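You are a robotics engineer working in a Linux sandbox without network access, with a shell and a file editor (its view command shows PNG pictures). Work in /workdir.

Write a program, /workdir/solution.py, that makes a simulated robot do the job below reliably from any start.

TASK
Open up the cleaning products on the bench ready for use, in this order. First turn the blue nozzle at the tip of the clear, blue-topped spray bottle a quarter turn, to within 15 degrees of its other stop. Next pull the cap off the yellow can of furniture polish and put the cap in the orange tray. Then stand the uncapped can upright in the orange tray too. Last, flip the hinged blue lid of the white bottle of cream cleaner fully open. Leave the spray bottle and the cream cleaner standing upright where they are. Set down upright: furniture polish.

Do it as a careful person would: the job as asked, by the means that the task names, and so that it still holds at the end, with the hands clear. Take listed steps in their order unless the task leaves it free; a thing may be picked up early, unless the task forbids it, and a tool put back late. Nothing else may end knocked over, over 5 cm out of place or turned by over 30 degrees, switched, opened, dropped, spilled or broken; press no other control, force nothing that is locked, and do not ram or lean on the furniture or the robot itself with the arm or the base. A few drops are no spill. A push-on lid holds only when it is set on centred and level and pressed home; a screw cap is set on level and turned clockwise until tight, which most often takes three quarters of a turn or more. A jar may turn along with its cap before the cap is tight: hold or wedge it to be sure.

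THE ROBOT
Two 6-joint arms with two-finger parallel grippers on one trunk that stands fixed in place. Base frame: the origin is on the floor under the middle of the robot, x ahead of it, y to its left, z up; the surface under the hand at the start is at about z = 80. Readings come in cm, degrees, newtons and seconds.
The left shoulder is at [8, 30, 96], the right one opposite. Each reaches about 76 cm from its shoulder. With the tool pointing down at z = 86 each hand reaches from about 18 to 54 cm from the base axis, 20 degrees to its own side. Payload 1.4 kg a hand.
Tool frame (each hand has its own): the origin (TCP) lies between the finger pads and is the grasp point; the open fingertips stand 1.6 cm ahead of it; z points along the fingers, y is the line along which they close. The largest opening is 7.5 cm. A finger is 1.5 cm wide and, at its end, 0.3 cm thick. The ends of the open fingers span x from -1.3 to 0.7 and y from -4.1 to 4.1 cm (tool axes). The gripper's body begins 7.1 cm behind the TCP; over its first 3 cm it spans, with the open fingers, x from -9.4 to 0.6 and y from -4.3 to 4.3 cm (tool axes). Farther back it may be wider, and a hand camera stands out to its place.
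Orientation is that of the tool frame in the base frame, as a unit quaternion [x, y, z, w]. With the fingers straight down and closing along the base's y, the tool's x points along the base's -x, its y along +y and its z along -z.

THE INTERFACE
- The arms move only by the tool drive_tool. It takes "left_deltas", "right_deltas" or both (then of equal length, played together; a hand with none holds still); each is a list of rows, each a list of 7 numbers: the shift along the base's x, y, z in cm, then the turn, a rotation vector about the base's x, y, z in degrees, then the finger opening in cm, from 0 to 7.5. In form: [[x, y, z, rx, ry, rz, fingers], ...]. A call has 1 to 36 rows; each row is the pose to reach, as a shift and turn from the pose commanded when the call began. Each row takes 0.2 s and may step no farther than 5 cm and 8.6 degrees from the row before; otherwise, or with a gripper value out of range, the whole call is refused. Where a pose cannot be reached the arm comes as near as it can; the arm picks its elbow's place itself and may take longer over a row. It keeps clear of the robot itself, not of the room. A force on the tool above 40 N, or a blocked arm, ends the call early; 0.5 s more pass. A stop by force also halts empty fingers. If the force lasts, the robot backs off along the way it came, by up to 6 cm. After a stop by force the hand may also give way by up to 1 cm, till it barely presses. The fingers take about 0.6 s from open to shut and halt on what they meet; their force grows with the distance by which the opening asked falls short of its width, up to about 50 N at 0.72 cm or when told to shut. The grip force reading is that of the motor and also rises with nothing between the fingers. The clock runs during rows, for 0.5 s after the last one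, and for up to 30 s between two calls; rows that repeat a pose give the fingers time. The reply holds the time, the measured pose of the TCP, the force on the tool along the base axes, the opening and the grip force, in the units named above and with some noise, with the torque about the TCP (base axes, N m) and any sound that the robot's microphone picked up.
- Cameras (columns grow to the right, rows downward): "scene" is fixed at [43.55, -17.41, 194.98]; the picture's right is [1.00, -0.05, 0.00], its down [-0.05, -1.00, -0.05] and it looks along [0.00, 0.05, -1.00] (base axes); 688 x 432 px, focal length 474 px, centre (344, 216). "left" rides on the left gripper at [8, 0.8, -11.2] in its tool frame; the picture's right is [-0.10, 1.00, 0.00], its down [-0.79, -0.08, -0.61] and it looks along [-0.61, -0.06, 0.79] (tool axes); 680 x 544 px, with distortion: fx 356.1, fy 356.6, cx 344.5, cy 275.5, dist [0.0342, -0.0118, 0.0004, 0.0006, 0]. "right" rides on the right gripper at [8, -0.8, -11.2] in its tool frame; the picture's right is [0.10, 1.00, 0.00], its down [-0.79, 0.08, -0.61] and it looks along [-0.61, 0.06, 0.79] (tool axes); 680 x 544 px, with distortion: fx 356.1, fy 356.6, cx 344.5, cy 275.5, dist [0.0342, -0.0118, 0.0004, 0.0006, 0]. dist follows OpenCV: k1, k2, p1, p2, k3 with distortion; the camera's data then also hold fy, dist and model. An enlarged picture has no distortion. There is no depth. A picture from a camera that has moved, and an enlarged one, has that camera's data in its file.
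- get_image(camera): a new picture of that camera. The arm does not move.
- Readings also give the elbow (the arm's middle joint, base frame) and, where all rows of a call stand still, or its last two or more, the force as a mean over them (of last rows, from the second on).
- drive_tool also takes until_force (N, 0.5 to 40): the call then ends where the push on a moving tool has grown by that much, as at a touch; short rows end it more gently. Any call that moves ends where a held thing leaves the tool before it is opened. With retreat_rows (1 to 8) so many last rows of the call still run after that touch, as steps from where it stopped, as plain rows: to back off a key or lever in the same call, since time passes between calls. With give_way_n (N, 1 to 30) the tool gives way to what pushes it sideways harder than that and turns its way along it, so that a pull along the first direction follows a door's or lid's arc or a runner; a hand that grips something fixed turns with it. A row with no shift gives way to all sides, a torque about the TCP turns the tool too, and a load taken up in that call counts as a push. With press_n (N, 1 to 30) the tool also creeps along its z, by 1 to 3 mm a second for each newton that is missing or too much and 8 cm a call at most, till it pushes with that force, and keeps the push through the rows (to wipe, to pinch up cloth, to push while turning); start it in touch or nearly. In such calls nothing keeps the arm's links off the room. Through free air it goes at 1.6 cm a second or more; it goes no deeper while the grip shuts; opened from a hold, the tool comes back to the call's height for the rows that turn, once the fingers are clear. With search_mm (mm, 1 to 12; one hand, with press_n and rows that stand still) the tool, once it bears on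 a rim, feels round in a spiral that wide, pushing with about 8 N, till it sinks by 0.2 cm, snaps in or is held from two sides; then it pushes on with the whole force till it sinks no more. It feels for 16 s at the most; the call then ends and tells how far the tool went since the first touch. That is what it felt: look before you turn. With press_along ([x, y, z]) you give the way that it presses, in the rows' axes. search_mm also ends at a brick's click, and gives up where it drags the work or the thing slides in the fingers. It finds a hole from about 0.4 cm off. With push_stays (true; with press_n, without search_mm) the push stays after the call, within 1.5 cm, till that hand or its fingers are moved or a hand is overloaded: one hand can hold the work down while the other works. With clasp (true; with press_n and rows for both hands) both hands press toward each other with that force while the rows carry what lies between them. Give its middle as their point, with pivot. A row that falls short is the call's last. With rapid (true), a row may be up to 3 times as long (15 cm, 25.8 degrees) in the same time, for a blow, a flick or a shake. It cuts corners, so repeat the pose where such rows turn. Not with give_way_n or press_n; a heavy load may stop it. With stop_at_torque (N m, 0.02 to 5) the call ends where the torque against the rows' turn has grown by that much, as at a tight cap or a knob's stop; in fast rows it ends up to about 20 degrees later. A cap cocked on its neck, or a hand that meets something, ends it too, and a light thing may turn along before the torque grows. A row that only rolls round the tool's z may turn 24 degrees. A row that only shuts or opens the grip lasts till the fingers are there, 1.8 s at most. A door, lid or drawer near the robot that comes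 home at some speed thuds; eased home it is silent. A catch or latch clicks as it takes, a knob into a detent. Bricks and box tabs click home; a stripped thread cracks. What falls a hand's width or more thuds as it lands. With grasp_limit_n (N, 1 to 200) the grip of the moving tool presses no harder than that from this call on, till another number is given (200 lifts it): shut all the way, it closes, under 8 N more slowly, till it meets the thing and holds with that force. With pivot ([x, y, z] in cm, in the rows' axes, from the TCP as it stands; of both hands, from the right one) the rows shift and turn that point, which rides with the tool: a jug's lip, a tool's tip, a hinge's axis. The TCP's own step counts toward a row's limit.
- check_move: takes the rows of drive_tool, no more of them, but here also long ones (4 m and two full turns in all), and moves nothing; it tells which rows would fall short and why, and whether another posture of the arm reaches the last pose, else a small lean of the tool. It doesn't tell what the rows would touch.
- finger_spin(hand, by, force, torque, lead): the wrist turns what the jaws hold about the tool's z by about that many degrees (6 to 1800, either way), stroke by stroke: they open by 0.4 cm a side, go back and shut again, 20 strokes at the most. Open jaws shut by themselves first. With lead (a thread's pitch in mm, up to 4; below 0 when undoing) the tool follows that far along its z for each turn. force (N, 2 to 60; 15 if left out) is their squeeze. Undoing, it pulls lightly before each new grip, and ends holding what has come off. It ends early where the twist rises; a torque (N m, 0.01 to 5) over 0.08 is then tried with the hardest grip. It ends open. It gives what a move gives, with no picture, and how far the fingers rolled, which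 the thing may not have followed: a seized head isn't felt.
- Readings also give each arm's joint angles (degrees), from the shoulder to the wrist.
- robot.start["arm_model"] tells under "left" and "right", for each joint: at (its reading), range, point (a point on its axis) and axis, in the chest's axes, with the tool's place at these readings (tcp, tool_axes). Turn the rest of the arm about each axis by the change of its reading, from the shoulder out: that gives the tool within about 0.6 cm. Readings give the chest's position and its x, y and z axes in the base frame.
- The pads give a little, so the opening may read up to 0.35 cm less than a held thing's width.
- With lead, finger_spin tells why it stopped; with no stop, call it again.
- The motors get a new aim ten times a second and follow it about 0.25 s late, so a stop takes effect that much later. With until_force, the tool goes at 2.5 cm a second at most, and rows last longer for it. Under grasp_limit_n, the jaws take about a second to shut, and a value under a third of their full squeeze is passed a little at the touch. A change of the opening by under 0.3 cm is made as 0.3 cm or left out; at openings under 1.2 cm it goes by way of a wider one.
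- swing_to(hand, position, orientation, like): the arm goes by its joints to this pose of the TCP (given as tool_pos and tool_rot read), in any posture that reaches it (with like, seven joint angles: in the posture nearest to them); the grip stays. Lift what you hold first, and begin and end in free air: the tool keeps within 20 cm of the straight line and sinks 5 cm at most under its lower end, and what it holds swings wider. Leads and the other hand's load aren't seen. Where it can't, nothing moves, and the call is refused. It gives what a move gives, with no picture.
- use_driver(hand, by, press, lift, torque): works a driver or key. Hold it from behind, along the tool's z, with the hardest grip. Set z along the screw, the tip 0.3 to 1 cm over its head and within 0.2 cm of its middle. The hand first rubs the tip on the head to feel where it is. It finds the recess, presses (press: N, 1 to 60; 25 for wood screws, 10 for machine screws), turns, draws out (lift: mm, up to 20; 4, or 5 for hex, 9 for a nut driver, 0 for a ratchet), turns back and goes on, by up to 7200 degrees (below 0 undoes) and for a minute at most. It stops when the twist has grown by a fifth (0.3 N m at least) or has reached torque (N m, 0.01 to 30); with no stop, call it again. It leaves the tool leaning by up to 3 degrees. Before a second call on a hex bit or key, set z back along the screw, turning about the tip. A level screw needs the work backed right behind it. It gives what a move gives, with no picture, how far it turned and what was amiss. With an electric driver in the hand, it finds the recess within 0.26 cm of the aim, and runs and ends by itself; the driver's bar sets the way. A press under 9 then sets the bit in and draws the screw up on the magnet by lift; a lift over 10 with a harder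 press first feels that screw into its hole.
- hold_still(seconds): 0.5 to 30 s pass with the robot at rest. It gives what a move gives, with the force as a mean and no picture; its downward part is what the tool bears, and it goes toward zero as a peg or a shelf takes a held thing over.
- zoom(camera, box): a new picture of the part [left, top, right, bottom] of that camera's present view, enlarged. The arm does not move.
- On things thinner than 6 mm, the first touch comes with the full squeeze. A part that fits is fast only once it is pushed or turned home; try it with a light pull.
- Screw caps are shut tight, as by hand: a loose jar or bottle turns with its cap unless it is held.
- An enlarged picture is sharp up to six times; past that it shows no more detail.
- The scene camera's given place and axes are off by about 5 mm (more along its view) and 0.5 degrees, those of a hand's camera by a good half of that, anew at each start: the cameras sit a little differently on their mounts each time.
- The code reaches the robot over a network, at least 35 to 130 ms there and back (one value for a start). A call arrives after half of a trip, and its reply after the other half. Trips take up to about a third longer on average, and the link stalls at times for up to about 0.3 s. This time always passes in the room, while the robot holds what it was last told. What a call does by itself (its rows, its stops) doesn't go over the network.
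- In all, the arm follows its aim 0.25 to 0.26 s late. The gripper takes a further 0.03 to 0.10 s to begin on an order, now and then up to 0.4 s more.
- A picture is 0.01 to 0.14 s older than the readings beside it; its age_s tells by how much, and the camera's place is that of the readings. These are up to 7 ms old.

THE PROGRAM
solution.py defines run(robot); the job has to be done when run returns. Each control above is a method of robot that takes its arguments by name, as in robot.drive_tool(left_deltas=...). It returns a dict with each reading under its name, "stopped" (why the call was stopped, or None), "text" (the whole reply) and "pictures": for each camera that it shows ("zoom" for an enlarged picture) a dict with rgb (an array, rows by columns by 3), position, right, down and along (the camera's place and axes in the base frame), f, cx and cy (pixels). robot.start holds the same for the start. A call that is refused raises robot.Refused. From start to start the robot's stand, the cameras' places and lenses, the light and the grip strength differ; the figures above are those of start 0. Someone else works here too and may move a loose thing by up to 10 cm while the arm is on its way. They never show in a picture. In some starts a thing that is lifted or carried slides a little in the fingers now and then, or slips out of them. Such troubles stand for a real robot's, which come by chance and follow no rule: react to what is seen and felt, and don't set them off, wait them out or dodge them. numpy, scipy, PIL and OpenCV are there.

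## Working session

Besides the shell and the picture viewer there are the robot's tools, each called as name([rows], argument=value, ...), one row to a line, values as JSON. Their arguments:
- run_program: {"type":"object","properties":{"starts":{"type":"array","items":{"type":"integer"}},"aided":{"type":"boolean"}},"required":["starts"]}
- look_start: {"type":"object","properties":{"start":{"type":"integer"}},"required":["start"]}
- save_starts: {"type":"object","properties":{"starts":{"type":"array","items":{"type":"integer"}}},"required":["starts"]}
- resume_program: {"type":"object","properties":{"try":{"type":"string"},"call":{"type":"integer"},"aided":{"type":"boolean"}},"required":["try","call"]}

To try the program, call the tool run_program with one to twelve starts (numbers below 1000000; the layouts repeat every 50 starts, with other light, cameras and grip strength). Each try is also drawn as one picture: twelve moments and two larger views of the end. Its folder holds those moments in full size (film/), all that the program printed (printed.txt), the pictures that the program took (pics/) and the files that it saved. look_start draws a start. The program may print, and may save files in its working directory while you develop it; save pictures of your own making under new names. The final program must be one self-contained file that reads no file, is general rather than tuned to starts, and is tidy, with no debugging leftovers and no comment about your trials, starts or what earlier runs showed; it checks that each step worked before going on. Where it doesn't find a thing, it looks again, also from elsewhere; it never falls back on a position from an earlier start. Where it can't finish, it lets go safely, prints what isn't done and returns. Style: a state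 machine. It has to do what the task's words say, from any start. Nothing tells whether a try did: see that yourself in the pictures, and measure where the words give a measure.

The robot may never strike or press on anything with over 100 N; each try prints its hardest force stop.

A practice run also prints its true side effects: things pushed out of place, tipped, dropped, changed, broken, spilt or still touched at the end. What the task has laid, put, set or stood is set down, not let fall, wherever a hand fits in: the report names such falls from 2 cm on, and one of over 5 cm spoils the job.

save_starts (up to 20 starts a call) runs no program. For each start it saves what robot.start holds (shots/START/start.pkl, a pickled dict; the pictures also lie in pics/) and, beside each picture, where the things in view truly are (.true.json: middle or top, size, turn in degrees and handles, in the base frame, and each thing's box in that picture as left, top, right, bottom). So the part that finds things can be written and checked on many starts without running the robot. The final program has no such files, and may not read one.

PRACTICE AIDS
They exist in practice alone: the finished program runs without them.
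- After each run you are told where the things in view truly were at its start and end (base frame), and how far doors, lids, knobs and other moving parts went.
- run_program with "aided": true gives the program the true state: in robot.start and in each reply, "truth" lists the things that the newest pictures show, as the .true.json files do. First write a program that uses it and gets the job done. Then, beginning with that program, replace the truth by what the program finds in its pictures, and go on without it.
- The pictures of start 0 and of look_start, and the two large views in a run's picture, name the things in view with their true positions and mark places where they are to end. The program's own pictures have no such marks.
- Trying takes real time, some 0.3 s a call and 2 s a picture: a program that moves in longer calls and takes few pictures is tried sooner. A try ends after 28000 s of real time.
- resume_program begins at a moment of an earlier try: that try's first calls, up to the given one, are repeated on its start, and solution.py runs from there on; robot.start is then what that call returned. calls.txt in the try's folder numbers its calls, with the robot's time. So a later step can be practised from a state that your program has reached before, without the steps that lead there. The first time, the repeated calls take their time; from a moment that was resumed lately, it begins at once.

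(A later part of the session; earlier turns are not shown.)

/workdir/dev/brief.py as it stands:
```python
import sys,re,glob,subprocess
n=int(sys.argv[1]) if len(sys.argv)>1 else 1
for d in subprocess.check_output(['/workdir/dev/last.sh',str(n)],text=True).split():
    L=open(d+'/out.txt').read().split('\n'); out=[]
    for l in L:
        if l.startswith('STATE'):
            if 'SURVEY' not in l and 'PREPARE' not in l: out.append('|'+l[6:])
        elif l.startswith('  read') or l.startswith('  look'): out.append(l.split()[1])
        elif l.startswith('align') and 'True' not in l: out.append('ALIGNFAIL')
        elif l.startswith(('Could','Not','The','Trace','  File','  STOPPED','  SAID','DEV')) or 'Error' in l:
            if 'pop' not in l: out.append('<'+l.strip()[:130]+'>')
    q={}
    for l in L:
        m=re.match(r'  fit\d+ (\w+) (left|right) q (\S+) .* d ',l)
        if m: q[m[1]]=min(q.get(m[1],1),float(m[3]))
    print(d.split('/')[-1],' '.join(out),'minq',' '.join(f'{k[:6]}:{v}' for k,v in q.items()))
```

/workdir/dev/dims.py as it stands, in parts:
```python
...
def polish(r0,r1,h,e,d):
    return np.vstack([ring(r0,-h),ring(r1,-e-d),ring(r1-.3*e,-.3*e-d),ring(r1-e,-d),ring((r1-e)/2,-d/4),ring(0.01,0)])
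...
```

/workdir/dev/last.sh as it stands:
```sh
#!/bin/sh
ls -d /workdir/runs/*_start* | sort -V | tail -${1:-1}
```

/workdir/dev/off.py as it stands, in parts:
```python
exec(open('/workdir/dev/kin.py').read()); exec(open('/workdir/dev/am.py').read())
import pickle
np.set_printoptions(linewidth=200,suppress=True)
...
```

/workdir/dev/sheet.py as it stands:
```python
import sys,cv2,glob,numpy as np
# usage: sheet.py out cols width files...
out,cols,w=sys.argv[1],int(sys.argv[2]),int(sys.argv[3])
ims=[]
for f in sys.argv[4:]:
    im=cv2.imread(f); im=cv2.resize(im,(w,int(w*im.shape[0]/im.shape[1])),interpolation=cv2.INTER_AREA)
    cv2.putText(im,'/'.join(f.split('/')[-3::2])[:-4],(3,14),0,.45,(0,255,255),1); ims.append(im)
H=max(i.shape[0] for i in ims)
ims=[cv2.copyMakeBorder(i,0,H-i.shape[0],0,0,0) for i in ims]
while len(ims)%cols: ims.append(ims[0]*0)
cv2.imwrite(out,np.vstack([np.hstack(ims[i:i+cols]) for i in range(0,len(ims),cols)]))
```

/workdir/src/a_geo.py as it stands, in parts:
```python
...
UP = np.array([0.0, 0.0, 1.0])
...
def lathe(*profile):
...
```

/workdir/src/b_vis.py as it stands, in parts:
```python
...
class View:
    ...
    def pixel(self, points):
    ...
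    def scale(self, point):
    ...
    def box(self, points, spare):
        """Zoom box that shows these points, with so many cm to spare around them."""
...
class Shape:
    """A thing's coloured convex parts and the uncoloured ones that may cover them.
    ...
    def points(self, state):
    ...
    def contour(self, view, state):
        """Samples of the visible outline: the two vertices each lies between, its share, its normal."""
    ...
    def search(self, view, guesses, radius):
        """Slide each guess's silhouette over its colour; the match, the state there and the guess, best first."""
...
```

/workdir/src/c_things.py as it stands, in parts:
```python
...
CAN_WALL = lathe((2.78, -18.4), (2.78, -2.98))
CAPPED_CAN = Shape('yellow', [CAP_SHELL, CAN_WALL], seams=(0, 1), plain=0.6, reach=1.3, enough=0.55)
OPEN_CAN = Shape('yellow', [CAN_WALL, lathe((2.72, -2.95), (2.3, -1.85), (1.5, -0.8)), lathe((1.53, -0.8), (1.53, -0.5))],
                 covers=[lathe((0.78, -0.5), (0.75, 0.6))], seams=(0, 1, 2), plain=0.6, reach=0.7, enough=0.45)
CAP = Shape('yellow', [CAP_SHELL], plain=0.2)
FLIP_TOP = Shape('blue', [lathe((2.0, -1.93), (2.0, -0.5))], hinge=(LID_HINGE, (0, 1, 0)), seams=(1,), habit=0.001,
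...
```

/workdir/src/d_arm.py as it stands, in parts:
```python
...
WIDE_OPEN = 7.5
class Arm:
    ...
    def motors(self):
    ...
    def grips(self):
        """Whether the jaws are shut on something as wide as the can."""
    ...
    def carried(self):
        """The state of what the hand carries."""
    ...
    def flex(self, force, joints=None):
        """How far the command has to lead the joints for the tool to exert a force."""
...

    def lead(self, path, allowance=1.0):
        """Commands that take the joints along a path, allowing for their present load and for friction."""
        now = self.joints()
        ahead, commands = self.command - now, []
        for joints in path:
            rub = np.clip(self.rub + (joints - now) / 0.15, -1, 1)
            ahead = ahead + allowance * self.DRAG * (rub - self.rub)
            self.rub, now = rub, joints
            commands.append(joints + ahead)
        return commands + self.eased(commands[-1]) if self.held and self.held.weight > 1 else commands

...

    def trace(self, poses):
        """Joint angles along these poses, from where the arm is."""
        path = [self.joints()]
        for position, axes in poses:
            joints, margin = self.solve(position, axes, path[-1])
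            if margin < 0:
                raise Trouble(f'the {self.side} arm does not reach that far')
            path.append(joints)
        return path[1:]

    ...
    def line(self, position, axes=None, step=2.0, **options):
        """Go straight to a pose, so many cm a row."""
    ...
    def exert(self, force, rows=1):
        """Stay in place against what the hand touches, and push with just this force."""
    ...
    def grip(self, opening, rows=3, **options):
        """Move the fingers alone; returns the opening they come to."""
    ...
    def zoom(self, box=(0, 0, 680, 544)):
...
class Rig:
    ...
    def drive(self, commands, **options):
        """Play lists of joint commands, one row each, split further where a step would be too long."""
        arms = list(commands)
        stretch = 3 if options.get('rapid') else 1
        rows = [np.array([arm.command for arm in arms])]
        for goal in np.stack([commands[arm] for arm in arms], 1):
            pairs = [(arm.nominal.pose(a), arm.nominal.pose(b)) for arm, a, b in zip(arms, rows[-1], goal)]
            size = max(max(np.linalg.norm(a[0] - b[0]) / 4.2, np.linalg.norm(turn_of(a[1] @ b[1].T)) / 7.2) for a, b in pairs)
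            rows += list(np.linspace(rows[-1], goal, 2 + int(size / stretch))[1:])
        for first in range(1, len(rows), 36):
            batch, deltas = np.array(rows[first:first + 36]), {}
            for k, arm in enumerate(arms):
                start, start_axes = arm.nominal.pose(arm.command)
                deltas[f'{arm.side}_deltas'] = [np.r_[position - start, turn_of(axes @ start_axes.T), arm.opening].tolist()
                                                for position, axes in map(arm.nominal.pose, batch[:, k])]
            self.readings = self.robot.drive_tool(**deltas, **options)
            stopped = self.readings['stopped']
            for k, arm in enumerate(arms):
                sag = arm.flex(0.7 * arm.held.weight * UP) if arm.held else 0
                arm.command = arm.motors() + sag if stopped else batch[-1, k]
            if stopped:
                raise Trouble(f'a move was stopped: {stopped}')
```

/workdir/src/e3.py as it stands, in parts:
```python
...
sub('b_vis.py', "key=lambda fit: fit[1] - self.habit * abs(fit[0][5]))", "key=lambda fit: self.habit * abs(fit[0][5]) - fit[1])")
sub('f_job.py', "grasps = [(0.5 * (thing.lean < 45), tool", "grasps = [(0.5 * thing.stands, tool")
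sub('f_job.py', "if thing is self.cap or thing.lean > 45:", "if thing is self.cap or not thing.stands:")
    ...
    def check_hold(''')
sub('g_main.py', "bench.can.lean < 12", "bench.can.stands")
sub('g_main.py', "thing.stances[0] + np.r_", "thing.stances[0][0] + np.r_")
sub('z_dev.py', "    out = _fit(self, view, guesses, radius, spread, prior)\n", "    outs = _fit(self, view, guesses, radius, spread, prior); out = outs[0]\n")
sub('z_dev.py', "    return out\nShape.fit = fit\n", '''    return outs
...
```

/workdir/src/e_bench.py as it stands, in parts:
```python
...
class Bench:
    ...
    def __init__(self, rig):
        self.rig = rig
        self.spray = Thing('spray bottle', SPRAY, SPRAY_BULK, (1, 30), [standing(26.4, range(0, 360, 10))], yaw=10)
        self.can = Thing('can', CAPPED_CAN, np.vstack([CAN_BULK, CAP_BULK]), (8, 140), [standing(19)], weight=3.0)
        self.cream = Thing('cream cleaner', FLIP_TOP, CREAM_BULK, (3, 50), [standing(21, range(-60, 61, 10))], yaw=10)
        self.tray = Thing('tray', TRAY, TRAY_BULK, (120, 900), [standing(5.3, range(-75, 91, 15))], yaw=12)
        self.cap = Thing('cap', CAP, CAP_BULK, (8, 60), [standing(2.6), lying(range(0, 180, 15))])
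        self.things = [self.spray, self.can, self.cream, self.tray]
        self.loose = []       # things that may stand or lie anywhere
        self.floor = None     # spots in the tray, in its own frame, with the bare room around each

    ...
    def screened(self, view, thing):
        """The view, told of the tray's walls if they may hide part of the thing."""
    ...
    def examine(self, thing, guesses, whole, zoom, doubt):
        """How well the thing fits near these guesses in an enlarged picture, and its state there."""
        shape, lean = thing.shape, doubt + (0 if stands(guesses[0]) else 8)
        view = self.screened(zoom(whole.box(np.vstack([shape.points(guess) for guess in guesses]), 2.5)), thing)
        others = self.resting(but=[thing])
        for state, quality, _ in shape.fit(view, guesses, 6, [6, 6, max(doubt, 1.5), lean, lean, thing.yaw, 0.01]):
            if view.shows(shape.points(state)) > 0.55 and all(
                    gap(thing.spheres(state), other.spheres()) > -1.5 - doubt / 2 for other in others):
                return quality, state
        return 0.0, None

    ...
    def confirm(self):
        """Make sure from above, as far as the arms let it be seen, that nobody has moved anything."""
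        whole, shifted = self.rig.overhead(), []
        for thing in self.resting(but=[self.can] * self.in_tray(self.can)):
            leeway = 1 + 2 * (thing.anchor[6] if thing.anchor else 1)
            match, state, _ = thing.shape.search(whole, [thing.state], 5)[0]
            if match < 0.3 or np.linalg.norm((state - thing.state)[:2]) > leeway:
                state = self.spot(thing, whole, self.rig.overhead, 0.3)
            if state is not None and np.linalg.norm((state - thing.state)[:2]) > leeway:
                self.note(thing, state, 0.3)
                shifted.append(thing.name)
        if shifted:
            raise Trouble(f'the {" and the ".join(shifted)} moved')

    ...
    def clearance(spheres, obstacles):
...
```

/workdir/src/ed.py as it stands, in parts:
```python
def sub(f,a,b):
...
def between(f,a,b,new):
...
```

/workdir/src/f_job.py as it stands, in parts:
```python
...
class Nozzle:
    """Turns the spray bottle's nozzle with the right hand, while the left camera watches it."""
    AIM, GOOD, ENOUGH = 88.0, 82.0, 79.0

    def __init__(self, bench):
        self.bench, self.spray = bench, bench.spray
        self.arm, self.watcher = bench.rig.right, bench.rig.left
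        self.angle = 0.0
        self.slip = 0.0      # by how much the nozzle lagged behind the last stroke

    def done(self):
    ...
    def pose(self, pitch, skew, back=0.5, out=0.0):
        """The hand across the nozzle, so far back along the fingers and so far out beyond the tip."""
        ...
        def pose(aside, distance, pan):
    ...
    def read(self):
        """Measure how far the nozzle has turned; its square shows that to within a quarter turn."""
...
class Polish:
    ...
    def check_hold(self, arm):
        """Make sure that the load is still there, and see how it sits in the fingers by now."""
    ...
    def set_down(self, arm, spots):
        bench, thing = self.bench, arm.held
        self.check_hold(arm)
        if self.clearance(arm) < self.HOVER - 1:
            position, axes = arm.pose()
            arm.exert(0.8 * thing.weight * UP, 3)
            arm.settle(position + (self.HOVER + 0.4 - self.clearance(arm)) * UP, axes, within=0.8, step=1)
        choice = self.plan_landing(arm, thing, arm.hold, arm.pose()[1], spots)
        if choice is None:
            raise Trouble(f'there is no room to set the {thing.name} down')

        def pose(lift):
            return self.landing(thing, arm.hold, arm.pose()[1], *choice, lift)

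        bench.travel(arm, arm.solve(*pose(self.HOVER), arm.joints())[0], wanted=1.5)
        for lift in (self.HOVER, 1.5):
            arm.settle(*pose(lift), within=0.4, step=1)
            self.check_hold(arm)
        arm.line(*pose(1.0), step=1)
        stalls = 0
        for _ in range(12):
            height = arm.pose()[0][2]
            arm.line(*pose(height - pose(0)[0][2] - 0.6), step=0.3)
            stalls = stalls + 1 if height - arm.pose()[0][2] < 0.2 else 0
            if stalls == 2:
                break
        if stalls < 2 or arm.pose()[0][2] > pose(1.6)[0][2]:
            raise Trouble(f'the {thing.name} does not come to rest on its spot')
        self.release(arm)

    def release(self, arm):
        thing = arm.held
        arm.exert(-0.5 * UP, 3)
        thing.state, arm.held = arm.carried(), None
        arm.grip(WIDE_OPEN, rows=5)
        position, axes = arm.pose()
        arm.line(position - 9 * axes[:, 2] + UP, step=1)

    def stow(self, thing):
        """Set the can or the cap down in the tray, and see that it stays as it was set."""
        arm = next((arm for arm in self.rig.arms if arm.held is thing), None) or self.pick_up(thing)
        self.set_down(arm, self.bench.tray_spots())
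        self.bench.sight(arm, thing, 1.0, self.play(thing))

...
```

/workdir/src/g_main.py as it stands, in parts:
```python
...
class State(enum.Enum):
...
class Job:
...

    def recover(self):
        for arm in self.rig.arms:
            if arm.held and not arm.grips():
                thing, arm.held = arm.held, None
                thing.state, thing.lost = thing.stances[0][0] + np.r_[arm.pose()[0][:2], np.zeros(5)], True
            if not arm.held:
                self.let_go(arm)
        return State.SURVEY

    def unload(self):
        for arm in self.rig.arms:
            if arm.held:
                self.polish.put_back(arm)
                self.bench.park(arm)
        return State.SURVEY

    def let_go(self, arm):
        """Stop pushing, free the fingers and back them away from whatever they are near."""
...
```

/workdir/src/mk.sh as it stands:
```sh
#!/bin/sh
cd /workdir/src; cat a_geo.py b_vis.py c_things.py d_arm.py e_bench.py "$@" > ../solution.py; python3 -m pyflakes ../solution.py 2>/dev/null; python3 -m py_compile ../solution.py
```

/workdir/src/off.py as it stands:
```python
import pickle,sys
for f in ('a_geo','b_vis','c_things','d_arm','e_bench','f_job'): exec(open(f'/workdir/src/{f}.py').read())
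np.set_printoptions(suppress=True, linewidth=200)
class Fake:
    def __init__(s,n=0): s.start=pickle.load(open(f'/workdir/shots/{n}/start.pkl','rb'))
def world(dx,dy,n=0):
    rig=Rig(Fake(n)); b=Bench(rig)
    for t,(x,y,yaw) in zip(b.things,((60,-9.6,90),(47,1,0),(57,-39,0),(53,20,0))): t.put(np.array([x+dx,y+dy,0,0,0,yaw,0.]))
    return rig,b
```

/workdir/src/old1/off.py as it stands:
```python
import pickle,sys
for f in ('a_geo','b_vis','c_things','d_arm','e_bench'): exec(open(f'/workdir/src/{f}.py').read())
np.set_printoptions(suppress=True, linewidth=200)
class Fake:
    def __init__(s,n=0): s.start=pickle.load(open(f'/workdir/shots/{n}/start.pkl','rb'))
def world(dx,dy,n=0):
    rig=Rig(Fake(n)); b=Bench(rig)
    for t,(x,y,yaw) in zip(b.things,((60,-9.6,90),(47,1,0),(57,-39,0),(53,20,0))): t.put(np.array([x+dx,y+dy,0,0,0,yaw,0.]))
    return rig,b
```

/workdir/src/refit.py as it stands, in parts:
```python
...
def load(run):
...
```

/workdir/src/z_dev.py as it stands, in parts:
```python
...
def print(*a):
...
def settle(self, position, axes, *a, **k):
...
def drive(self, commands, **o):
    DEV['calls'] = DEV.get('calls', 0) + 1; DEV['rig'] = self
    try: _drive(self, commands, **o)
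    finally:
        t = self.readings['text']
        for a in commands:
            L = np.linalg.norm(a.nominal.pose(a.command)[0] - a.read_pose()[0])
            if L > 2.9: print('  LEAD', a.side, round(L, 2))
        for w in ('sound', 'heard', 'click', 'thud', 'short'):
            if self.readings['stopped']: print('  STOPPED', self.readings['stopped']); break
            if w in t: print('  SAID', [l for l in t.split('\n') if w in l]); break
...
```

```bash
cd /workdir; python3 dev/brief.py 6 | cut -c1-520; grep -A16 Traceback runs/034_start305/out.txt | tail -6; sed -n '/STATE UNCAP/,$p' runs/034_start316/out.txt | grep -v "cal\|settle" | cut -c1-150 | head -70
```

```text
034_start305 |NOZZLE 0.6(0.0) 35.3(35.7) 72.4(71.5) 87.2(86.3) |UNCAP |STOW_CAP |STOW_CAN <Traceback (most recent call last):> <File "solution.py", line 1534, in run> <File "solution.py", line 1450, in run> <File "solution.py", line 1441, in run> <File "solution.py", line 1372, in survey> <File "solution.py", line 949, in park> <File "solution.py", line 917, in travel> <File "solution.py", line 823, in confirm> <TypeError: can't multiply sequence by non-int of type 'numpy.bool'> minq SPRAY:0.84 CAPPED:0.7 CAP:0.84 
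034_start316 |NOZZLE 0.8(0.0) <Could not turn the spray bottle's nozzle: the right arm does not reach that far.> |RECOVER |NOZZLE 0.3(0.0) 40.0(39.0) 80.2(78.7) 83.0(80.4) |UNCAP |STOW_CAP |STOW_CAN <STOPPED stopped in row 11 (right hand): the held thing left the tool; the commanded pose is now the measured one> <Could not stand the can upright in the tray: a move was stopped: stopped in row 11 (right hand): the held thing left the tool; the> |RECOVER <Could not look the bench over: the can moved.> |RECOVER <Traceb
034_start337 |NOZZLE -3.1(0.0) 38.8(40.5) 79.3(77.8) 77.9(76.3) 87.8(90.0) |UNCAP |STOW_CAP |STOW_CAN <Traceback (most recent call last):> <File "solution.py", line 1534, in run> <File "solution.py", line 1450, in run> <File "solution.py", line 1441, in run> <File "solution.py", line 1372, in survey> <File "solution.py", line 949, in park> <File "solution.py", line 917, in travel> <File "solution.py", line 823, in confirm> <TypeError: can't multiply sequence by non-int of type 'numpy.bool'> minq SPRAY:0.83 CAPPED:0
034_start348 |NOZZLE 0.2(0.0) 30.4(30.9) 66.5(67.8) 76.1(75.2) 91.5(89.9) |UNCAP |STOW_CAP |STOW_CAN <Traceback (most recent call last):> <File "solution.py", line 1534, in run> <File "solution.py", line 1450, in run> <File "solution.py", line 1441, in run> <File "solution.py", line 1372, in survey> <File "solution.py", line 949, in park> <File "solution.py", line 917, in travel> <File "solution.py", line 823, in confirm> <TypeError: can't multiply sequence by non-int of type 'numpy.bool'> minq SPRAY:0.79 CAPPED:0.
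034_start359 |NOZZLE -1.0(0.0) 38.2(37.6) 82.3(83.3) |UNCAP |STOW_CAP |STOW_CAN <STOPPED stopped in row 4 (right hand): the arm was blocked; the commanded pose is now the measured one> <Could not stand the can upright in the tray: a move was stopped: stopped in row 4 (right hand): the arm was blocked; the commanded> |RECOVER |STOW_CAN <STOPPED stopped in row 4 (right hand): the arm was blocked; the commanded pose is now the measured one> <Could not stand the can upright in the tray: a move was stopped: stopped in r
034_start381 |NOZZLE 1.7(0.0) 20.6(21.0) 41.2(41.8) 77.0(74.1) 86.2(84.4) |UNCAP |STOW_CAP |STOW_CAN <Traceback (most recent call last):> <File "solution.py", line 1534, in run> <File "solution.py", line 1450, in run> <File "solution.py", line 1441, in run> <File "solution.py", line 1372, in survey> <File "solution.py", line 949, in park> <File "solution.py", line 917, in travel> <File "solution.py", line 823, in confirm> <TypeError: can't multiply sequence by non-int of type 'numpy.bool'> minq SPRAY:0.77 CAPPED:0.
    ~~~~~~~~~~^^^^^
  File "solution.py", line 949, in park
    self.travel(arm, arm.solve(*self.PARKED[arm.side])[0])
    ~~~~~~~~~~~^^^^^^^^^^^^^^^^^^^^^^^^^^^^^^^^^^^^^^^^^^^
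  File "solution.py", line 917, in travel
    self.confirm()
STATE UNCAP
   T
  plan_pull [55, -55]
  fit43 CAPPED_CAN left q 0.89 [51.62  0.69 98.82 -0.9  -0.73 -0.07  0.  ] d [ 0.34  0.13 -0.18 -0.9  -0.73 -0.07  0.  ]
  fit44 CAPPED_CAN right q 0.76 [51.46  1.25 98.98 -0.08  0.55  0.07  0.  ] d [-0.02  0.64  0.14 -0.08  0.55  0.07  0.  ]
  fit45 CAPPED_CAN right q 0.75 [51.3   0.84 99.05 -0.12  0.44 -0.05  0.  ] d [-0.04 -0.19  0.05 -0.12  0.44 -0.05  0.  ]
  fit46 CAPPED_CAN right q 0.77 [51.24  0.79 99.07 -0.03  0.29  0.01  0.  ] d [-0.04 -0.05  0.02 -0.03  0.29  0.01  0.  ]
  fit47 CAPPED_CAN left q 0.87 [51.52  0.64 98.9  -0.26 -0.13 -0.11  0.  ] d [ 0.27 -0.17 -0.1  -0.26 -0.13 -0.11  0.  ]
  fit48 CAPPED_CAN left q 0.84 [51.42  0.67 99.06 -0.1  -0.14 -0.04  0.  ] d [-0.07  0.02  0.14 -0.1  -0.14 -0.04  0.  ]
  fit49 CAPPED_CAN left q 0.74 [51.41  0.68 99.18 -0.1  -0.02  0.02  0.  ] d [-0.01  0.01  0.13 -0.1  -0.02  0.02  0.  ]
  LEAD left 2.98
  LEAD right 3.03
  LEAD left 3.73
  LEAD right 4.04
  LEAD right 5.02
  SAID ['heard: pop']
STATE SURVEY
   T can=[52.1, 1.0, 89.8]/0 cap=[52.4, 0.8, 106.4]/7
  fit50 SPRAY scene q 0.89 [ 64.45  -9.56 106.37  -0.06   0.07  89.94  82.96]
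  fit51 FLIP_TOP scene q 0.89 [ 61.65 -39.47 100.51   0.     0.    -0.43  -0.  ]
  fit52 TRAY scene q 0.65 [57.13 19.68 85.4  -0.08  0.02  0.15  0.  ]
STATE STOW_CAP
   T
  fit53 CAP left q 0.93 [ 51.71   0.5  106.74  -5.93  -4.85   0.77   0.  ] d [-0.03  0.06  0.01 -4.04 -2.28  0.77  0.  ]
  check_hold [ 51.7   0.5 106.7  -5.9  -4.9   0.    0. ]
   T
  plan_landing (array([52.1205688 , 23.66778797, 80.4       ]), -60)
  fit54 CAP left q 0.92 [51.92 23.78 90.14 -0.47  0.36  0.39  0.  ] d [-0.03  0.04 -0.04 -0.14  0.05  0.39  0.  ]
  check_hold [51.9 23.8 90.1 -0.5  0.4  0.   0. ]
   T cap=[52.7, 23.9, 90.0]/1
  fit55 CAP left q 0.96 [52.07 23.64 84.43  1.05 -0.5  -0.01  0.  ] d [-0.01 -0.03 -0.05 -0.13 -0.31 -0.01  0.  ]
  check_hold [52.1 23.6 84.4  1.  -0.5  0.   0. ]
   T cap=[52.9, 24.0, 84.4]/1
  release 
   T cap=[53.1, 23.9, 83.0]/0
  fit56 CAP left q 0.90 [52.28 23.79 82.88 -0.94 -0.62 -0.08  0.  ] d [-0.04  0.16 -0.09 -0.41  0.09 -0.08  0.  ]
STATE SURVEY
   T
  fit57 SPRAY scene q 0.96 [ 64.44  -9.57 106.38  -0.05   0.06  89.96  82.96]
  fit58 FLIP_TOP scene q 0.89 [ 61.65 -39.47 100.51   0.     0.    -0.39  -0.  ]
  fit59 TRAY scene q 0.89 [57.13 19.6  85.49 -0.06  0.06  0.18  0.  ]
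  fit60 CAP scene q 0.86 [52.32 24.12 82.18 -0.92 -0.58  0.    0.  ]
STATE STOW_CAN
   T
  fit61 OPEN_CAN right q 0.68 [51.35  0.6  98.99 -0.08  0.61 -0.05  0.  ] d [ 0.05 -0.16 -0.07  0.04  0.37 -0.05  0.  ]
  check_hold [51.3  0.6 99.  -0.1  0.6  0.   0. ]
   T
  STOPPED stopped in row 11 (right hand): the held thing left the tool; the commanded pose is now the measured one
Could not stand the can upright in the tray: a move was stopped: stopped in row 11 (right hand): the held thing left the tool; the commanded pose is n
STATE RECOVER
   T can=[51.0, -0.2, 89.8]/1
STATE SURVEY
   T can=[46.0, -8.3, 87.1]/62
  fit62 OPEN_CAN scene q 0.40 [52.22  1.49 99.09 -0.   -0.05 -0.    0.  ]
  fit63 OPEN_CAN scene q 0.39 [51.36 17.41 98.53  0.01  0.01  0.    0.  ]
  fit64 OPEN_CAN scene q 0.47 [ 51.6   19.5   82.64  85.81 -12.9    0.     0.  ]
  fit65 OPEN_CAN scene q 0.35 [49.06 -3.13 99.04  0.03  0.06  0.    0.  ]
  fit66 OPEN_CAN scene q 0.43 [ 47.73  -4.3   83.43  74.91 -59.7   -0.     0.  ]
  fit67 OPEN_CAN scene q 0.43 [ 40.22  -9.47  82.73   0.56 -89.26  -0.     0.  ]
  fit68 OPEN_CAN scene q 0.41 [ 45.59 -11.76  99.92   0.    -0.04   0.     0.  ]
  fit69 OPEN_CAN scene q 0.41 [ 50.57  -3.97  82.77 -77.22  44.92  -0.     0.  ]
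  fit70 OPEN_CAN scene q 0.39 [52.2   1.46 98.56  0.03  0.05 -0.    0.  ]
  fit71 OPEN_CAN scene q 0.41 [51.27 16.95 99.3   0.01 -0.01 -0.    0.  ]
  fit72 OPEN_CAN scene q 0.47 [ 51.67  19.55  82.56  85.44 -11.89   0.     0.  ]
  fit73 OPEN_CAN scene q 0.63 [ 51.42   1.54  82.11 -71.77  44.49  -0.     0.  ]
  fit74 OPEN_CAN scene q 0.66 [ 40.3  -17.    82.23  75.63 -44.92  -0.     0.  ]
  fit75 OPEN_CAN scene q 0.51 [ 43.6  -14.99  98.94  -0.03  -0.01  -0.     0.  ]
  fit76 OPEN_CAN scene q 0.44 [47.84 -6.29 98.6   0.03 -0.02  0.    0.  ]
Could not look the bench over: the can moved.
STATE RECOVER
```

```bash
cd /workdir; sed -i 's/self.resting(but=\[self.can\] \* self.in_tray(self.can))/self.resting(but=[self.can] if self.in_tray(self.can) else [])/' src/e_bench.py; d=runs/034_start316; ls $d/film | tr '\n' ' '; tail -42 $d/calls.txt | tr '\n' ';'; ls $d/pics | grep png | tail -32 | tr '\n' ' '; grep -n "STOPPED" -B3 -A3 runs/034_start359/out.txt | cut -c1-120
```

```text
00_0s.png 01_28s.png 02_75s.png 03_118s.png 04_160s.png 05_178s.png 06_213s.png 07_233s.png 08_241s.png 09_252s.png 10_273s.png 11_273s.png 206 233.1 s get_image;207 233.2 s zoom;208 233.4 s get_image;209 233.6 s get_image;210 238.9 s drive_tool;211 239.0 s get_image;212 239.2 s get_image;213 239.3 s zoom;214 240.0 s zoom;215 240.4 s zoom;216 240.7 s zoom;217 240.9 s get_image;218 241.1 s zoom;219 241.4 s get_image;220 242.6 s drive_tool;221 246.1 s drive_tool;222 246.2 s get_image;223 247.5 s drive_tool;224 249.3 s drive_tool;225 251.7 s drive_tool;226 251.8 s get_image;227 252.0 s get_image;228 252.1 s zoom;229 253.7 s zoom;230 254.3 s zoom;231 255.4 s zoom;232 256.1 s zoom;233 257.4 s zoom;234 258.5 s zoom;235 259.1 s zoom;236 265.9 s drive_tool;237 266.0 s get_image;238 266.2 s zoom;239 267.5 s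 zoom;240 268.1 s zoom;241 269.2 s zoom;242 270.4 s zoom;243 271.5 s zoom;244 272.1 s zoom;245 272.7 s get_image;246 272.8 s get_image;247 273.0 s get_image;226_scene.png 228_scene.png 229_scene.png 230_zoom.png 231_zoom.png 232_zoom.png 233_zoom.png 234_scene.png 235_zoom.png 236_scene.png 239_scene.png 243_scene.png 244_scene.png 245_zoom.png 246_zoom.png 247_zoom.png 248_zoom.png 249_zoom.png 250_zoom.png 251_zoom.png 252_zoom.png 255_scene.png 256_zoom.png 257_zoom.png 258_zoom.png 259_zoom.png 260_zoom.png 261_zoom.png 262_zoom.png 263_scene.png 264_scene.png 265_scene.png 125-  settle 2 [-0.14 -0.   -0.31]
126-  plan_landing (array([42.20461366, 25.47637867, 80.4       ]), 75)
127-  LEAD right 3.42
128:  STOPPED stopped in row 4 (right hand): the arm was blocked; the commanded pose is now the measured one
129-Could not stand the can upright in the tray: a move was stopped: stopped in row 4 (right hand): the arm was blocked;
130-STATE RECOVER
131-   T can=[41.7, 25.3, 94.3]/4
--
142-   T
143-  LEAD right 3.08
144-  LEAD right 4.87
145:  STOPPED stopped in row 4 (right hand): the arm was blocked; the commanded pose is now the measured one
146-Could not stand the can upright in the tray: a move was stopped: stopped in row 4 (right hand): the arm was blocked;
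147-STATE RECOVER
148-   T can=[40.7, 25.0, 94.3]/7
--
159-   T
160-  LEAD right 2.93
161-  LEAD right 4.69
162:  STOPPED stopped in row 4 (right hand): the arm was blocked; the commanded pose is now the measured one
163-Could not stand the can upright in the tray: a move was stopped: stopped in row 4 (right hand): the arm was blocked;
164-STATE RECOVER
165-   T can=[40.0, 24.6, 94.7]/9
--
175-  check_hold [ 41.4  25.2 104.4  -5.4   5.9   0.    0. ]
176-   T
177-  LEAD right 4.37
178:  STOPPED stopped in row 4 (right hand): the arm was blocked; the commanded pose is now the measured one
179-Could not empty the hands: a move was stopped: stopped in row 4 (right hand): the arm was blocked; the commanded pos
180-STATE RECOVER
181-   T can=[39.5, 24.0, 94.8]/11
```

```bash
cd /workdir; d=runs/034_start316; python3 dev/sheet.py pics/s.png 3 520 $d/film/08_241s.png $d/pics/236_scene.png $d/pics/239_scene.png $d/film/09_252s.png $d/fit63.jpg $d/fit73.jpg; sed -n '118,215p' runs/034_start359/out.txt | grep -v " scene \|STATE SURVEY" | cut -c1-130 | sed -n '1,22p;40,70p'
```

```text
STATE STOW_CAN
   T
  fit39 OPEN_CAN right q 0.66 [42.1  10.59 99.14  0.66  0.23 -0.02  0.  ] d [-0.03 -0.1  -0.1   0.28  0.02 -0.02  0.  ]
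  check_hold [42.1 10.6 99.1  0.7  0.2 -0.   0. ]
   T
  LEAD right 3.1
  LEAD right 3.15
  settle 2 [-0.14 -0.   -0.31]
  plan_landing (array([42.20461366, 25.47637867, 80.4       ]), 75)
  LEAD right 3.42
  STOPPED stopped in row 4 (right hand): the arm was blocked; the commanded pose is now the measured one
Could not stand the can upright in the tray: a move was stopped: stopped in row 4 (right hand): the arm was blocked; the commanded
STATE RECOVER
   T can=[41.7, 25.3, 94.3]/4
   T
STATE STOW_CAN
   T
  fit44 OPEN_CAN right q 0.60 [ 42.34  25.44 104.16  -3.05   2.51   0.01   0.  ] d [-0.04 -0.1  -0.6  -0.1  -0.15  0.01  0.  ]
  check_hold [ 42.3  25.4 104.2  -3.    2.5   0.    0. ]
   T
  LEAD right 3.08
  LEAD right 4.87
STATE UNLOAD
   T
  fit54 OPEN_CAN right q 0.70 [ 41.39  25.19 104.36  -5.41   5.94  -0.01   0.  ] d [-0.03 -0.06 -0.05  0.5   0.17 -0.01  0.  ]
  check_hold [ 41.4  25.2 104.4  -5.4   5.9   0.    0. ]
   T
  LEAD right 4.37
  STOPPED stopped in row 4 (right hand): the arm was blocked; the commanded pose is now the measured one
Could not empty the hands: a move was stopped: stopped in row 4 (right hand): the arm was blocked; the commanded pose is now the m
STATE RECOVER
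   T can=[39.5, 24.0, 94.8]/11
   T
STATE UNLOAD
   T
  fit59 OPEN_CAN right q 0.63 [ 41.18  24.84 104.35  -6.76   7.76  -0.01   0.  ] d [ 0.03 -0.07 -0.03  0.35  0.06 -0.01  0.  ]
  check_hold [ 41.2  24.8 104.4  -6.8   7.8   0.    0. ]
   T
  LEAD right 4.38
  LEAD right 4.24
  settle 2 [-0.19 -0.07 -0.48]
  plan_landing (array([42., 26., 80.]), 90)
  LEAD right 3.24
  LEAD right 3.43
  settle 1 [-0.11  0.05 -0.18]
  fit60 OPEN_CAN right q 0.58 [ 42.05  26.07 105.91  -0.89   0.58  -0.07   0.  ] d [ 0.13  0.02 -0.11 -0.93  0.39 -0.07  0.  ]
  check_hold [ 42.1  26.1 105.9  -0.9   0.6  -0.    0. ]
   T can=[41.5, 26.4, 96.2]/2
  LEAD right 2.95
  LEAD right 2.96
  settle 2 [ 0.13 -0.04  0.08]
  fit61 OPEN_CAN right q 0.58 [ 42.05  26.05 100.62  -0.63   0.19  -0.06   0.  ] d [-0.13  0.05  0.03 -0.32 -0.17 -0.06  0.  ]
  check_hold [ 42.   26.1 100.6  -0.6   0.2   0.    0. ]
```

View /workdir/pics/s.png

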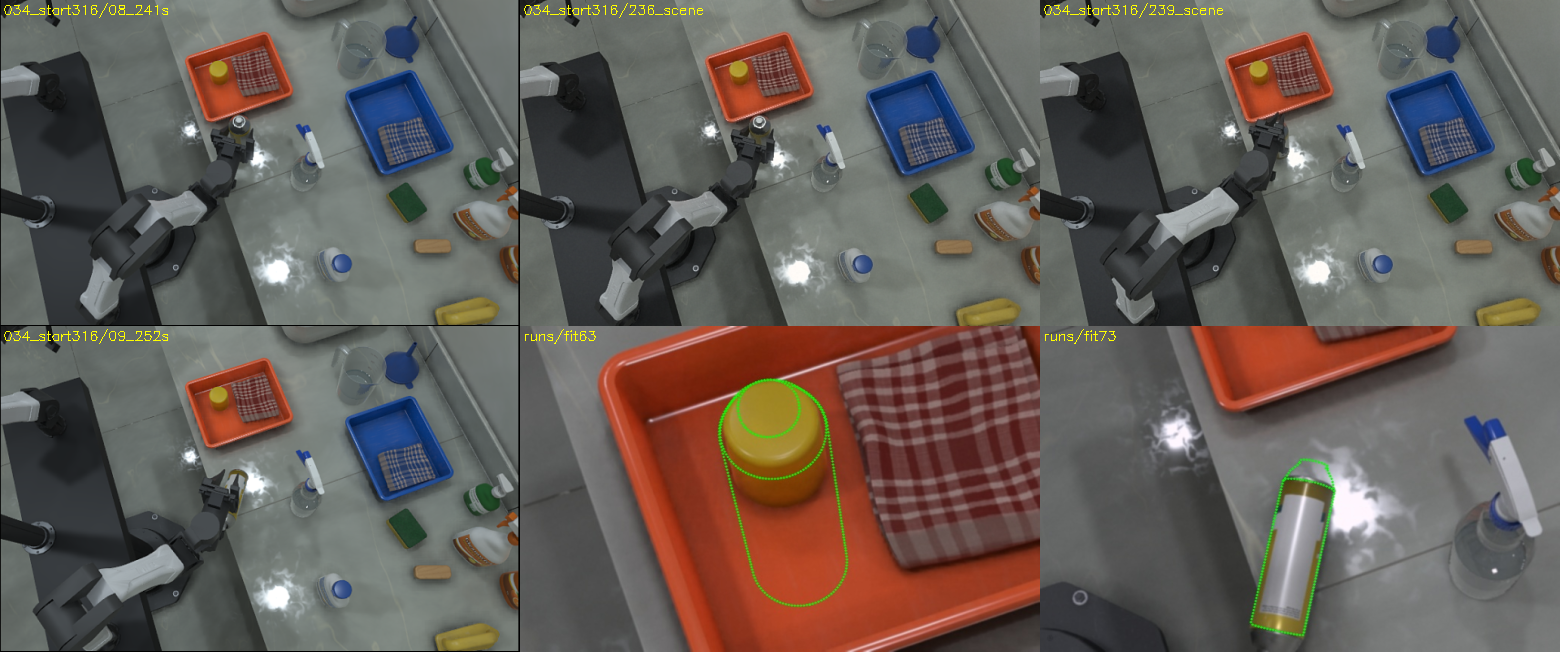

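```bash
cd /workdir; cat > solution.py <<'E'
import numpy as np
def run(robot):
    def show(tag,r):
        T={t['name']:t for t in robot.get_image(camera='right').get('truth',[])}; c=T.get('furniture polish can',{})
        print(tag,r['clock'],r['right_tool_pos'],'w',r['right_gripper_width'],r['right_grip_force'],r['right_contact_force'],c.get('centre'),c.get('tilt'),(r['stopped'] or '')[:60],[l for l in r['text'].split('\n') if 'heard' in l])
    for i in range(11):
        show(i,robot.drive_tool(right_deltas=[[0,0,1,0,0,0,0]]))
    for i in range(2): show('w',robot.hold_still(seconds=1))
E
```

```text
(no output)
```

resume_program(try="034_start316", call=220, aided=true)

```text
start 316: the program ran to its end; ended at 257 s after 26 calls; force stops 0; side effects: polish is still touched; picture: runs/035_start316/film.png
truly, at the start (base frame, cm): blue nozzle middle [65.0, -9.6, 106.4], turned to 0.0 degrees (shut 0.0, open 90.0); furniture polish can middle [52.0, 1.0, 89.7], turned -90.0 degrees; tray top [58.0, 20.0, 80.4], turned 0.0 degrees; cream cleaner flip lid middle [62.0, -39.0, 101.0], turned to -0.0 degrees (shut 0.0, open 150.0); plastic tray middle [58.0, 20.0, 82.6], turned 0.0 degrees; cream cleaner middle [62.0, -39.0, 90.3], turned -90.0 degrees; checked cloth middle [63.4, 21.0, 80.7], its own corners [[69.6, 27.7, 80.9], [69.2, 28.0, 81.0], [69.4, 26.2, 81.3], [68.9, 26.1, 81.3]], 26% lying open; blue-topped spray bottle middle [65.0, -15.0, 90.7], turned -90.0 degrees; lid middle [52.0, 1.0, 99.0], turned -90.0 degrees; spray head middle [65.0, -14.8, 94.1], turned -90.0 degrees; blue trigger middle [65.0, -9.5, 102.8], turned to -0.0 degrees (shut 0.0, open 30.0); top drawer middle [69.0, 37.0, 68.6], slid to 0.0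 (shut 0.0, open 47.5); second drawer middle [69.0, 37.0, 56.4], slid to 0.0 (shut 0.0, open 47.5)
truly, at the end (base frame, cm): blue nozzle middle [65.0, -9.3, 106.4], turned to 80.4 degrees (shut 0.0, open 90.0); furniture polish can middle [50.5, -0.3, 90.8], turned -93.0 degrees; tray top [58.0, 20.0, 80.4], turned 0.0 degrees; cream cleaner flip lid middle [62.0, -39.0, 101.0], turned to -0.0 degrees (shut 0.0, open 150.0); blue trigger middle [65.0, -9.2, 102.8], turned to -0.0 degrees (shut 0.0, open 30.0); spray head middle [64.9, -14.5, 94.1], turned -90.0 degrees; blue-topped spray bottle middle [64.9, -14.7, 90.7], turned -90.0 degrees; plastic tray middle [58.0, 20.0, 82.6], turned 0.0 degrees; lid middle [53.1, 23.9, 83.0], turned -95.0 degrees; checked cloth middle [63.4, 21.0, 80.7], its own corners [[69.6, 27.7, 80.9], [69.2, 28.0, 81.0], [69.4, 26.2, 81.3], [68.9, 26.1, 81.3]], 26% lying open; cream cleaner middle [62.0, -39.0, 90.3], turned -90.0 degrees; measuring jug middle [92.5, 15.0, 87.2], turned 110.0 degrees
truly, parts that move: blue nozzle turns from 0 (shut) to 90 (open) degrees: 0 at the start, 0 to 80.4 on the way, 80.4 at the end; cream cleaner flip lid turns from 0 (shut) to 150 (open) degrees: -0 at the start, -0 to -0 on the way, -0 at the end; blue trigger turns from 0 (shut) to 30 (open) degrees: -0 at the start, -0 to -0 on the way, -0 at the end; top drawer slides from 0 (shut) to 475 (open) mm: 0 at the start, 0 to 0 on the way, 0 at the end; second drawer slides from 0 (shut) to 475 (open) mm: 0 at the start, 0 to 0 on the way, 0 at the end
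0 243.4 [53.05, 0.9, 90.18] w 5.62 56.8 [0.1, 0.6, -5.8] [52.0, 1.0, 89.8] 1  []
1 244.4 [52.84, 0.77, 90.49] w 5.62 56.8 [0.0, 1.1, -6.7] [51.8, 0.8, 90.1] 2  []
2 245.3 [52.82, 0.82, 91.5] w 5.62 56.9 [-0.4, 0.1, -6.2] [51.8, 0.8, 91.1] 2  []
3 246.6 [53.09, 0.89, 93.53] w 5.57 57.3 [1.6, 0.4, -2.4] [51.6, 0.7, 89.9] 2  []
4 247.6 [52.93, 0.91, 93.55] w 5.57 57.2 [-1.4, 0.3, -5.6] [51.4, 0.7, 89.9] 3  []
5 248.5 [53.4, 1.18, 96.86] w 4.74 0.0 [-0.4, 0.0, -2.1] [51.3, 0.6, 89.8] 1  []
6 249.5 [53.33, 1.3, 97.41] w 3.31 56.6 [-1.0, -0.5, -3.9] [51.5, 0.4, 89.8] 1  []
7 250.4 [53.38, 1.28, 98.58] w 1.26 57.3 [0.4, -1.3, -2.9] [51.3, 0.1, 89.8] 1  []
8 251.4 [53.35, 1.23, 98.64] w 1.26 57.0 [-1.0, -0.7, -7.0] [51.1, 0.0, 89.8] 2  []
9 252.3 [53.1, 1.09, 98.73] w 1.26 57.5 [0.2, -0.4, -5.3] [50.6, -0.2, 89.9] 4  []
10 253.3 [52.99, 1.08, 99.49] w 1.26 57.1 [1.1, 0.2, -6.4] [50.5, -0.3, 90.7] 4  []
w 255.0 [53.0, 1.08, 99.51] w 1.26 56.7 [0.0, -0.3, -6.0] [50.5, -0.3, 90.7] 4  []
w 256.8 [53.01, 1.09, 99.53] w 1.26 57.3 [-1.0, 0.0, -5.8] [50.5, -0.3, 90.8] 4  []
```

```bash
cd /workdir/src; sed -i 's/f.get(.prior.))$/f.get("prior"))[0]/' refit.py; cat > t13.py <<'E'
exec(open('/workdir/src/refit.py').read().split("if __name__")[0])
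F=load('034_start316')
for k,i in enumerate((73,74)):
    f=F[i]; v=f['v']; o=f['out']
    c=v.pixel(OPEN_CAN.points(o[0]).mean(0)); s=v.scale(o[0][:3]); print(s); h=15*s; z=780/(2*h)
    M=np.array([[z,0,390-z*c[0]+z/2-.5],[0,z,390-z*c[1]+z/2-.5]]); im=cv2.warpAffine(v.rgb.clip(0,255).astype(np.uint8),M,(780,780),flags=cv2.INTER_CUBIC)
    if k:
        a,b,t,n=OPEN_CAN.contour(v,o[0]); P=OPEN_CAN.points(o[0])
        for u in (v.pixel(P[a]+t*(P[b]-P[a]))-c)*z+389.5: cv2.circle(im,(int(u[0]*16),int(u[1]*16)),20,(0,255,0),-1,cv2.LINE_AA,4)
    cv2.imwrite(f'/workdir/pics/r{k}.png',im[:,150:-150,::-1])
E
python3 t13.py; cd ..; python3 dev/sheet.py pics/s.png 2 480 pics/r[0-1].png
```

```text
12.467615492191799
12.632212805144471
```

View /workdir/pics/s.png

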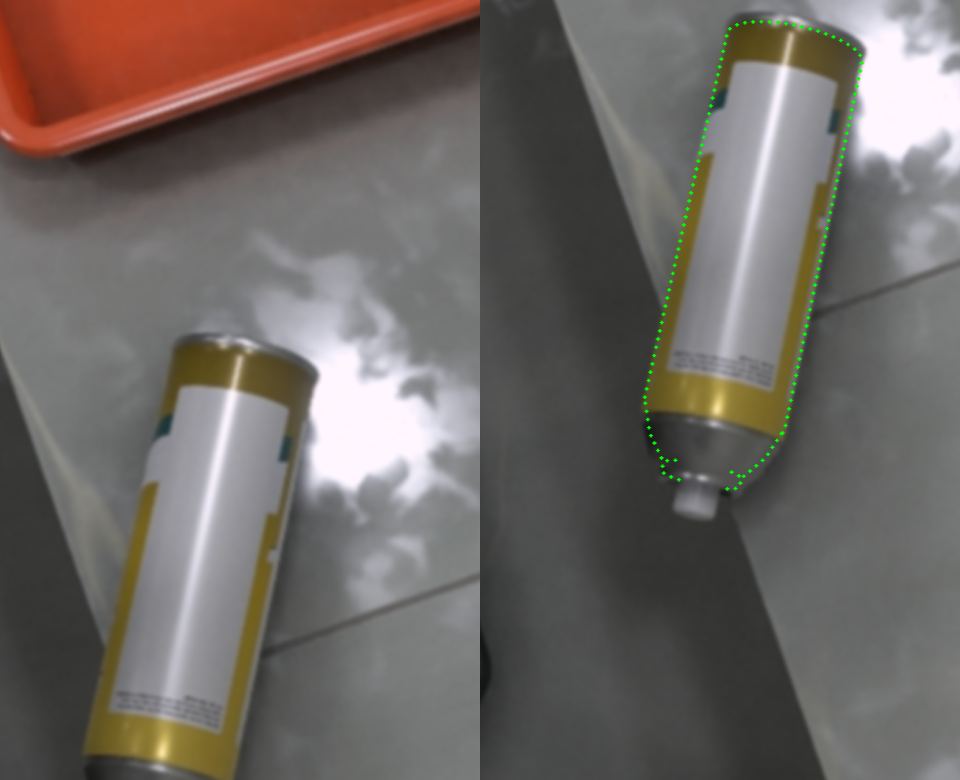

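```bash
cd /workdir/src; cat > e4.py <<'E'
from ed import *
between('c_things.py', "OPEN_CAN = Shape(", "CAP = Shape(", '''CAN_HEAD = [lathe((2.72, -2.9), (2.3, -1.85), (1.5, -0.8)), lathe((1.53, -0.8), (1.53, -0.5)), lathe((0.78, -0.5), (0.75, 0.7))]
OPEN_CAN = Shape('yellow', [CAN_WALL, *CAN_HEAD], seams=(0, 1, 2, 3), plain=0.7, reach=0.7, enough=0.45)
''')
sub('e_bench.py', '''        view = self.screened(zoom(whole.box(np.vstack([shape.points(guess) for guess in guesses]), 2.5)), thing)
''', '''        likely = guesses + [state for _, state, _ in shape.search(whole, guesses, 6)[:6]]
        view = self.screened(zoom(whole.box(np.vstack([shape.points(state) for state in likely]), 2)), thing)
''')
between('d_arm.py', "    def lead(self", "    def trace(", '''    def burden(self):
        """For each joint, from -1 to 1, which way a heavy load pulls it."""
        return np.clip(self.flex(-self.held.weight * UP) / 0.15, -1, 1) if self.held else np.zeros(6)

    def lead(self, path, allowance=1.0):
        """Commands that take the joints along a path, allowing for their present load and for friction.

        Under a heavy load they end by leaving friction to bear part of it, since a command that stays
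        far ahead of the arm counts as a blockage.
        """
        now, burden = self.joints(), self.burden()
        drag = self.DRAG * np.where(np.abs(burden) > 0.5, 1.45, allowance)
        ahead, commands = self.command - now, []
        for joints in path:
            rub = np.clip(self.rub + (joints - now) / 0.15, -1, 1)
            ahead = ahead + drag * (rub - self.rub)
            self.rub, now = rub, joints
            commands.append(joints + ahead)
        if burden.any():
            rub, self.rub = self.rub, np.where(np.abs(burden) > 0.5, burden, self.rub)
            commands += [commands[-1]] * 2 + [commands[-1] + drag * (self.rub - rub)]
        return commands

''')
between('d_arm.py', "                sag = arm.flex(0.7", "            if stopped:\n", '''                arm.command = arm.halted() if stopped else batch[-1, k]
''')
sub('d_arm.py', '''    def trace(self''', '''    def halted(self):
        """The command that a stop leaves, from which a loaded arm has sagged."""
        weight = self.held.weight if self.held and self.grips() else 0
        self.rub = self.burden() * (weight > 0)
        return self.motors() + self.flex(0.65 * weight * UP)

    def trace(self''')
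sub('e_bench.py', "weight=3.0", "weight=2.7")
sub('f_job.py', '''        if self.clearance(arm) < self.HOVER - 1:
            position, axes = arm.pose()
            arm.exert(0.8 * thing.weight * UP, 3)
            arm.settle(position + (self.HOVER + 0.4 - self.clearance(arm)) * UP, axes, within=0.8, step=1)
''', '''        position, axes = arm.pose()
        rise = self.HOVER - self.clearance(arm)
        if rise > self.HOVER - 1:
            arm.exert(0.9 * thing.weight * UP, 3)
        if rise > 1:
            arm.settle(position + (rise + 0.4) * UP, axes, within=0.8, step=1)
            self.check_hold(arm)
''')
sub('f_job.py', "AIM, GOOD, ENOUGH = 88.0, 82.0, 79.0", "AIM, GOOD, ENOUGH = 88.0, 83.0, 79.0")
between('g_main.py', "    def recover(self", "    def unload(", '''    def recover(self):
        for arm in self.rig.arms:
            if arm.held and not arm.grips():
                self.polish.write_off(arm)
            elif not arm.held:
                self.let_go(arm)
        return State.SURVEY

''')
sub('f_job.py', '''    def stow(self''', '''    def write_off(self, arm):
        """Draw a hand clear of a load that has slipped from it, and that may stand right below."""
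        thing = arm.held
        thing.state, thing.lost = thing.stances[0][0] + np.r_[arm.carried()[:2], np.zeros(5)], True
        self.withdraw(arm)

    def stow(self''')
between('f_job.py', "    def release(self", "    def write_off(", '''    def release(self, arm):
        arm.exert(-0.5 * UP, 3)
        arm.held.state = arm.carried()
        self.withdraw(arm)

    @staticmethod
    def withdraw(arm):
        arm.held = None
        arm.grip(WIDE_OPEN, rows=5)
        position, axes = arm.pose()
        arm.line(position - 9 * axes[:, 2] + UP, step=1)

''')
sub('z_dev.py', "if L > 2.9:", "if L > 2.9 and a.held:")
E
python3 e4.py; ./mk.sh f_job.py g_main.py z_dev.py; cat >> ../dev/brief.py <<'E'
    lead=[float(l.split()[2]) for l in L if l.startswith('  LEAD')]
    if lead: print('    leads',len(lead),max(lead))
E
```

```text
(no output)
```

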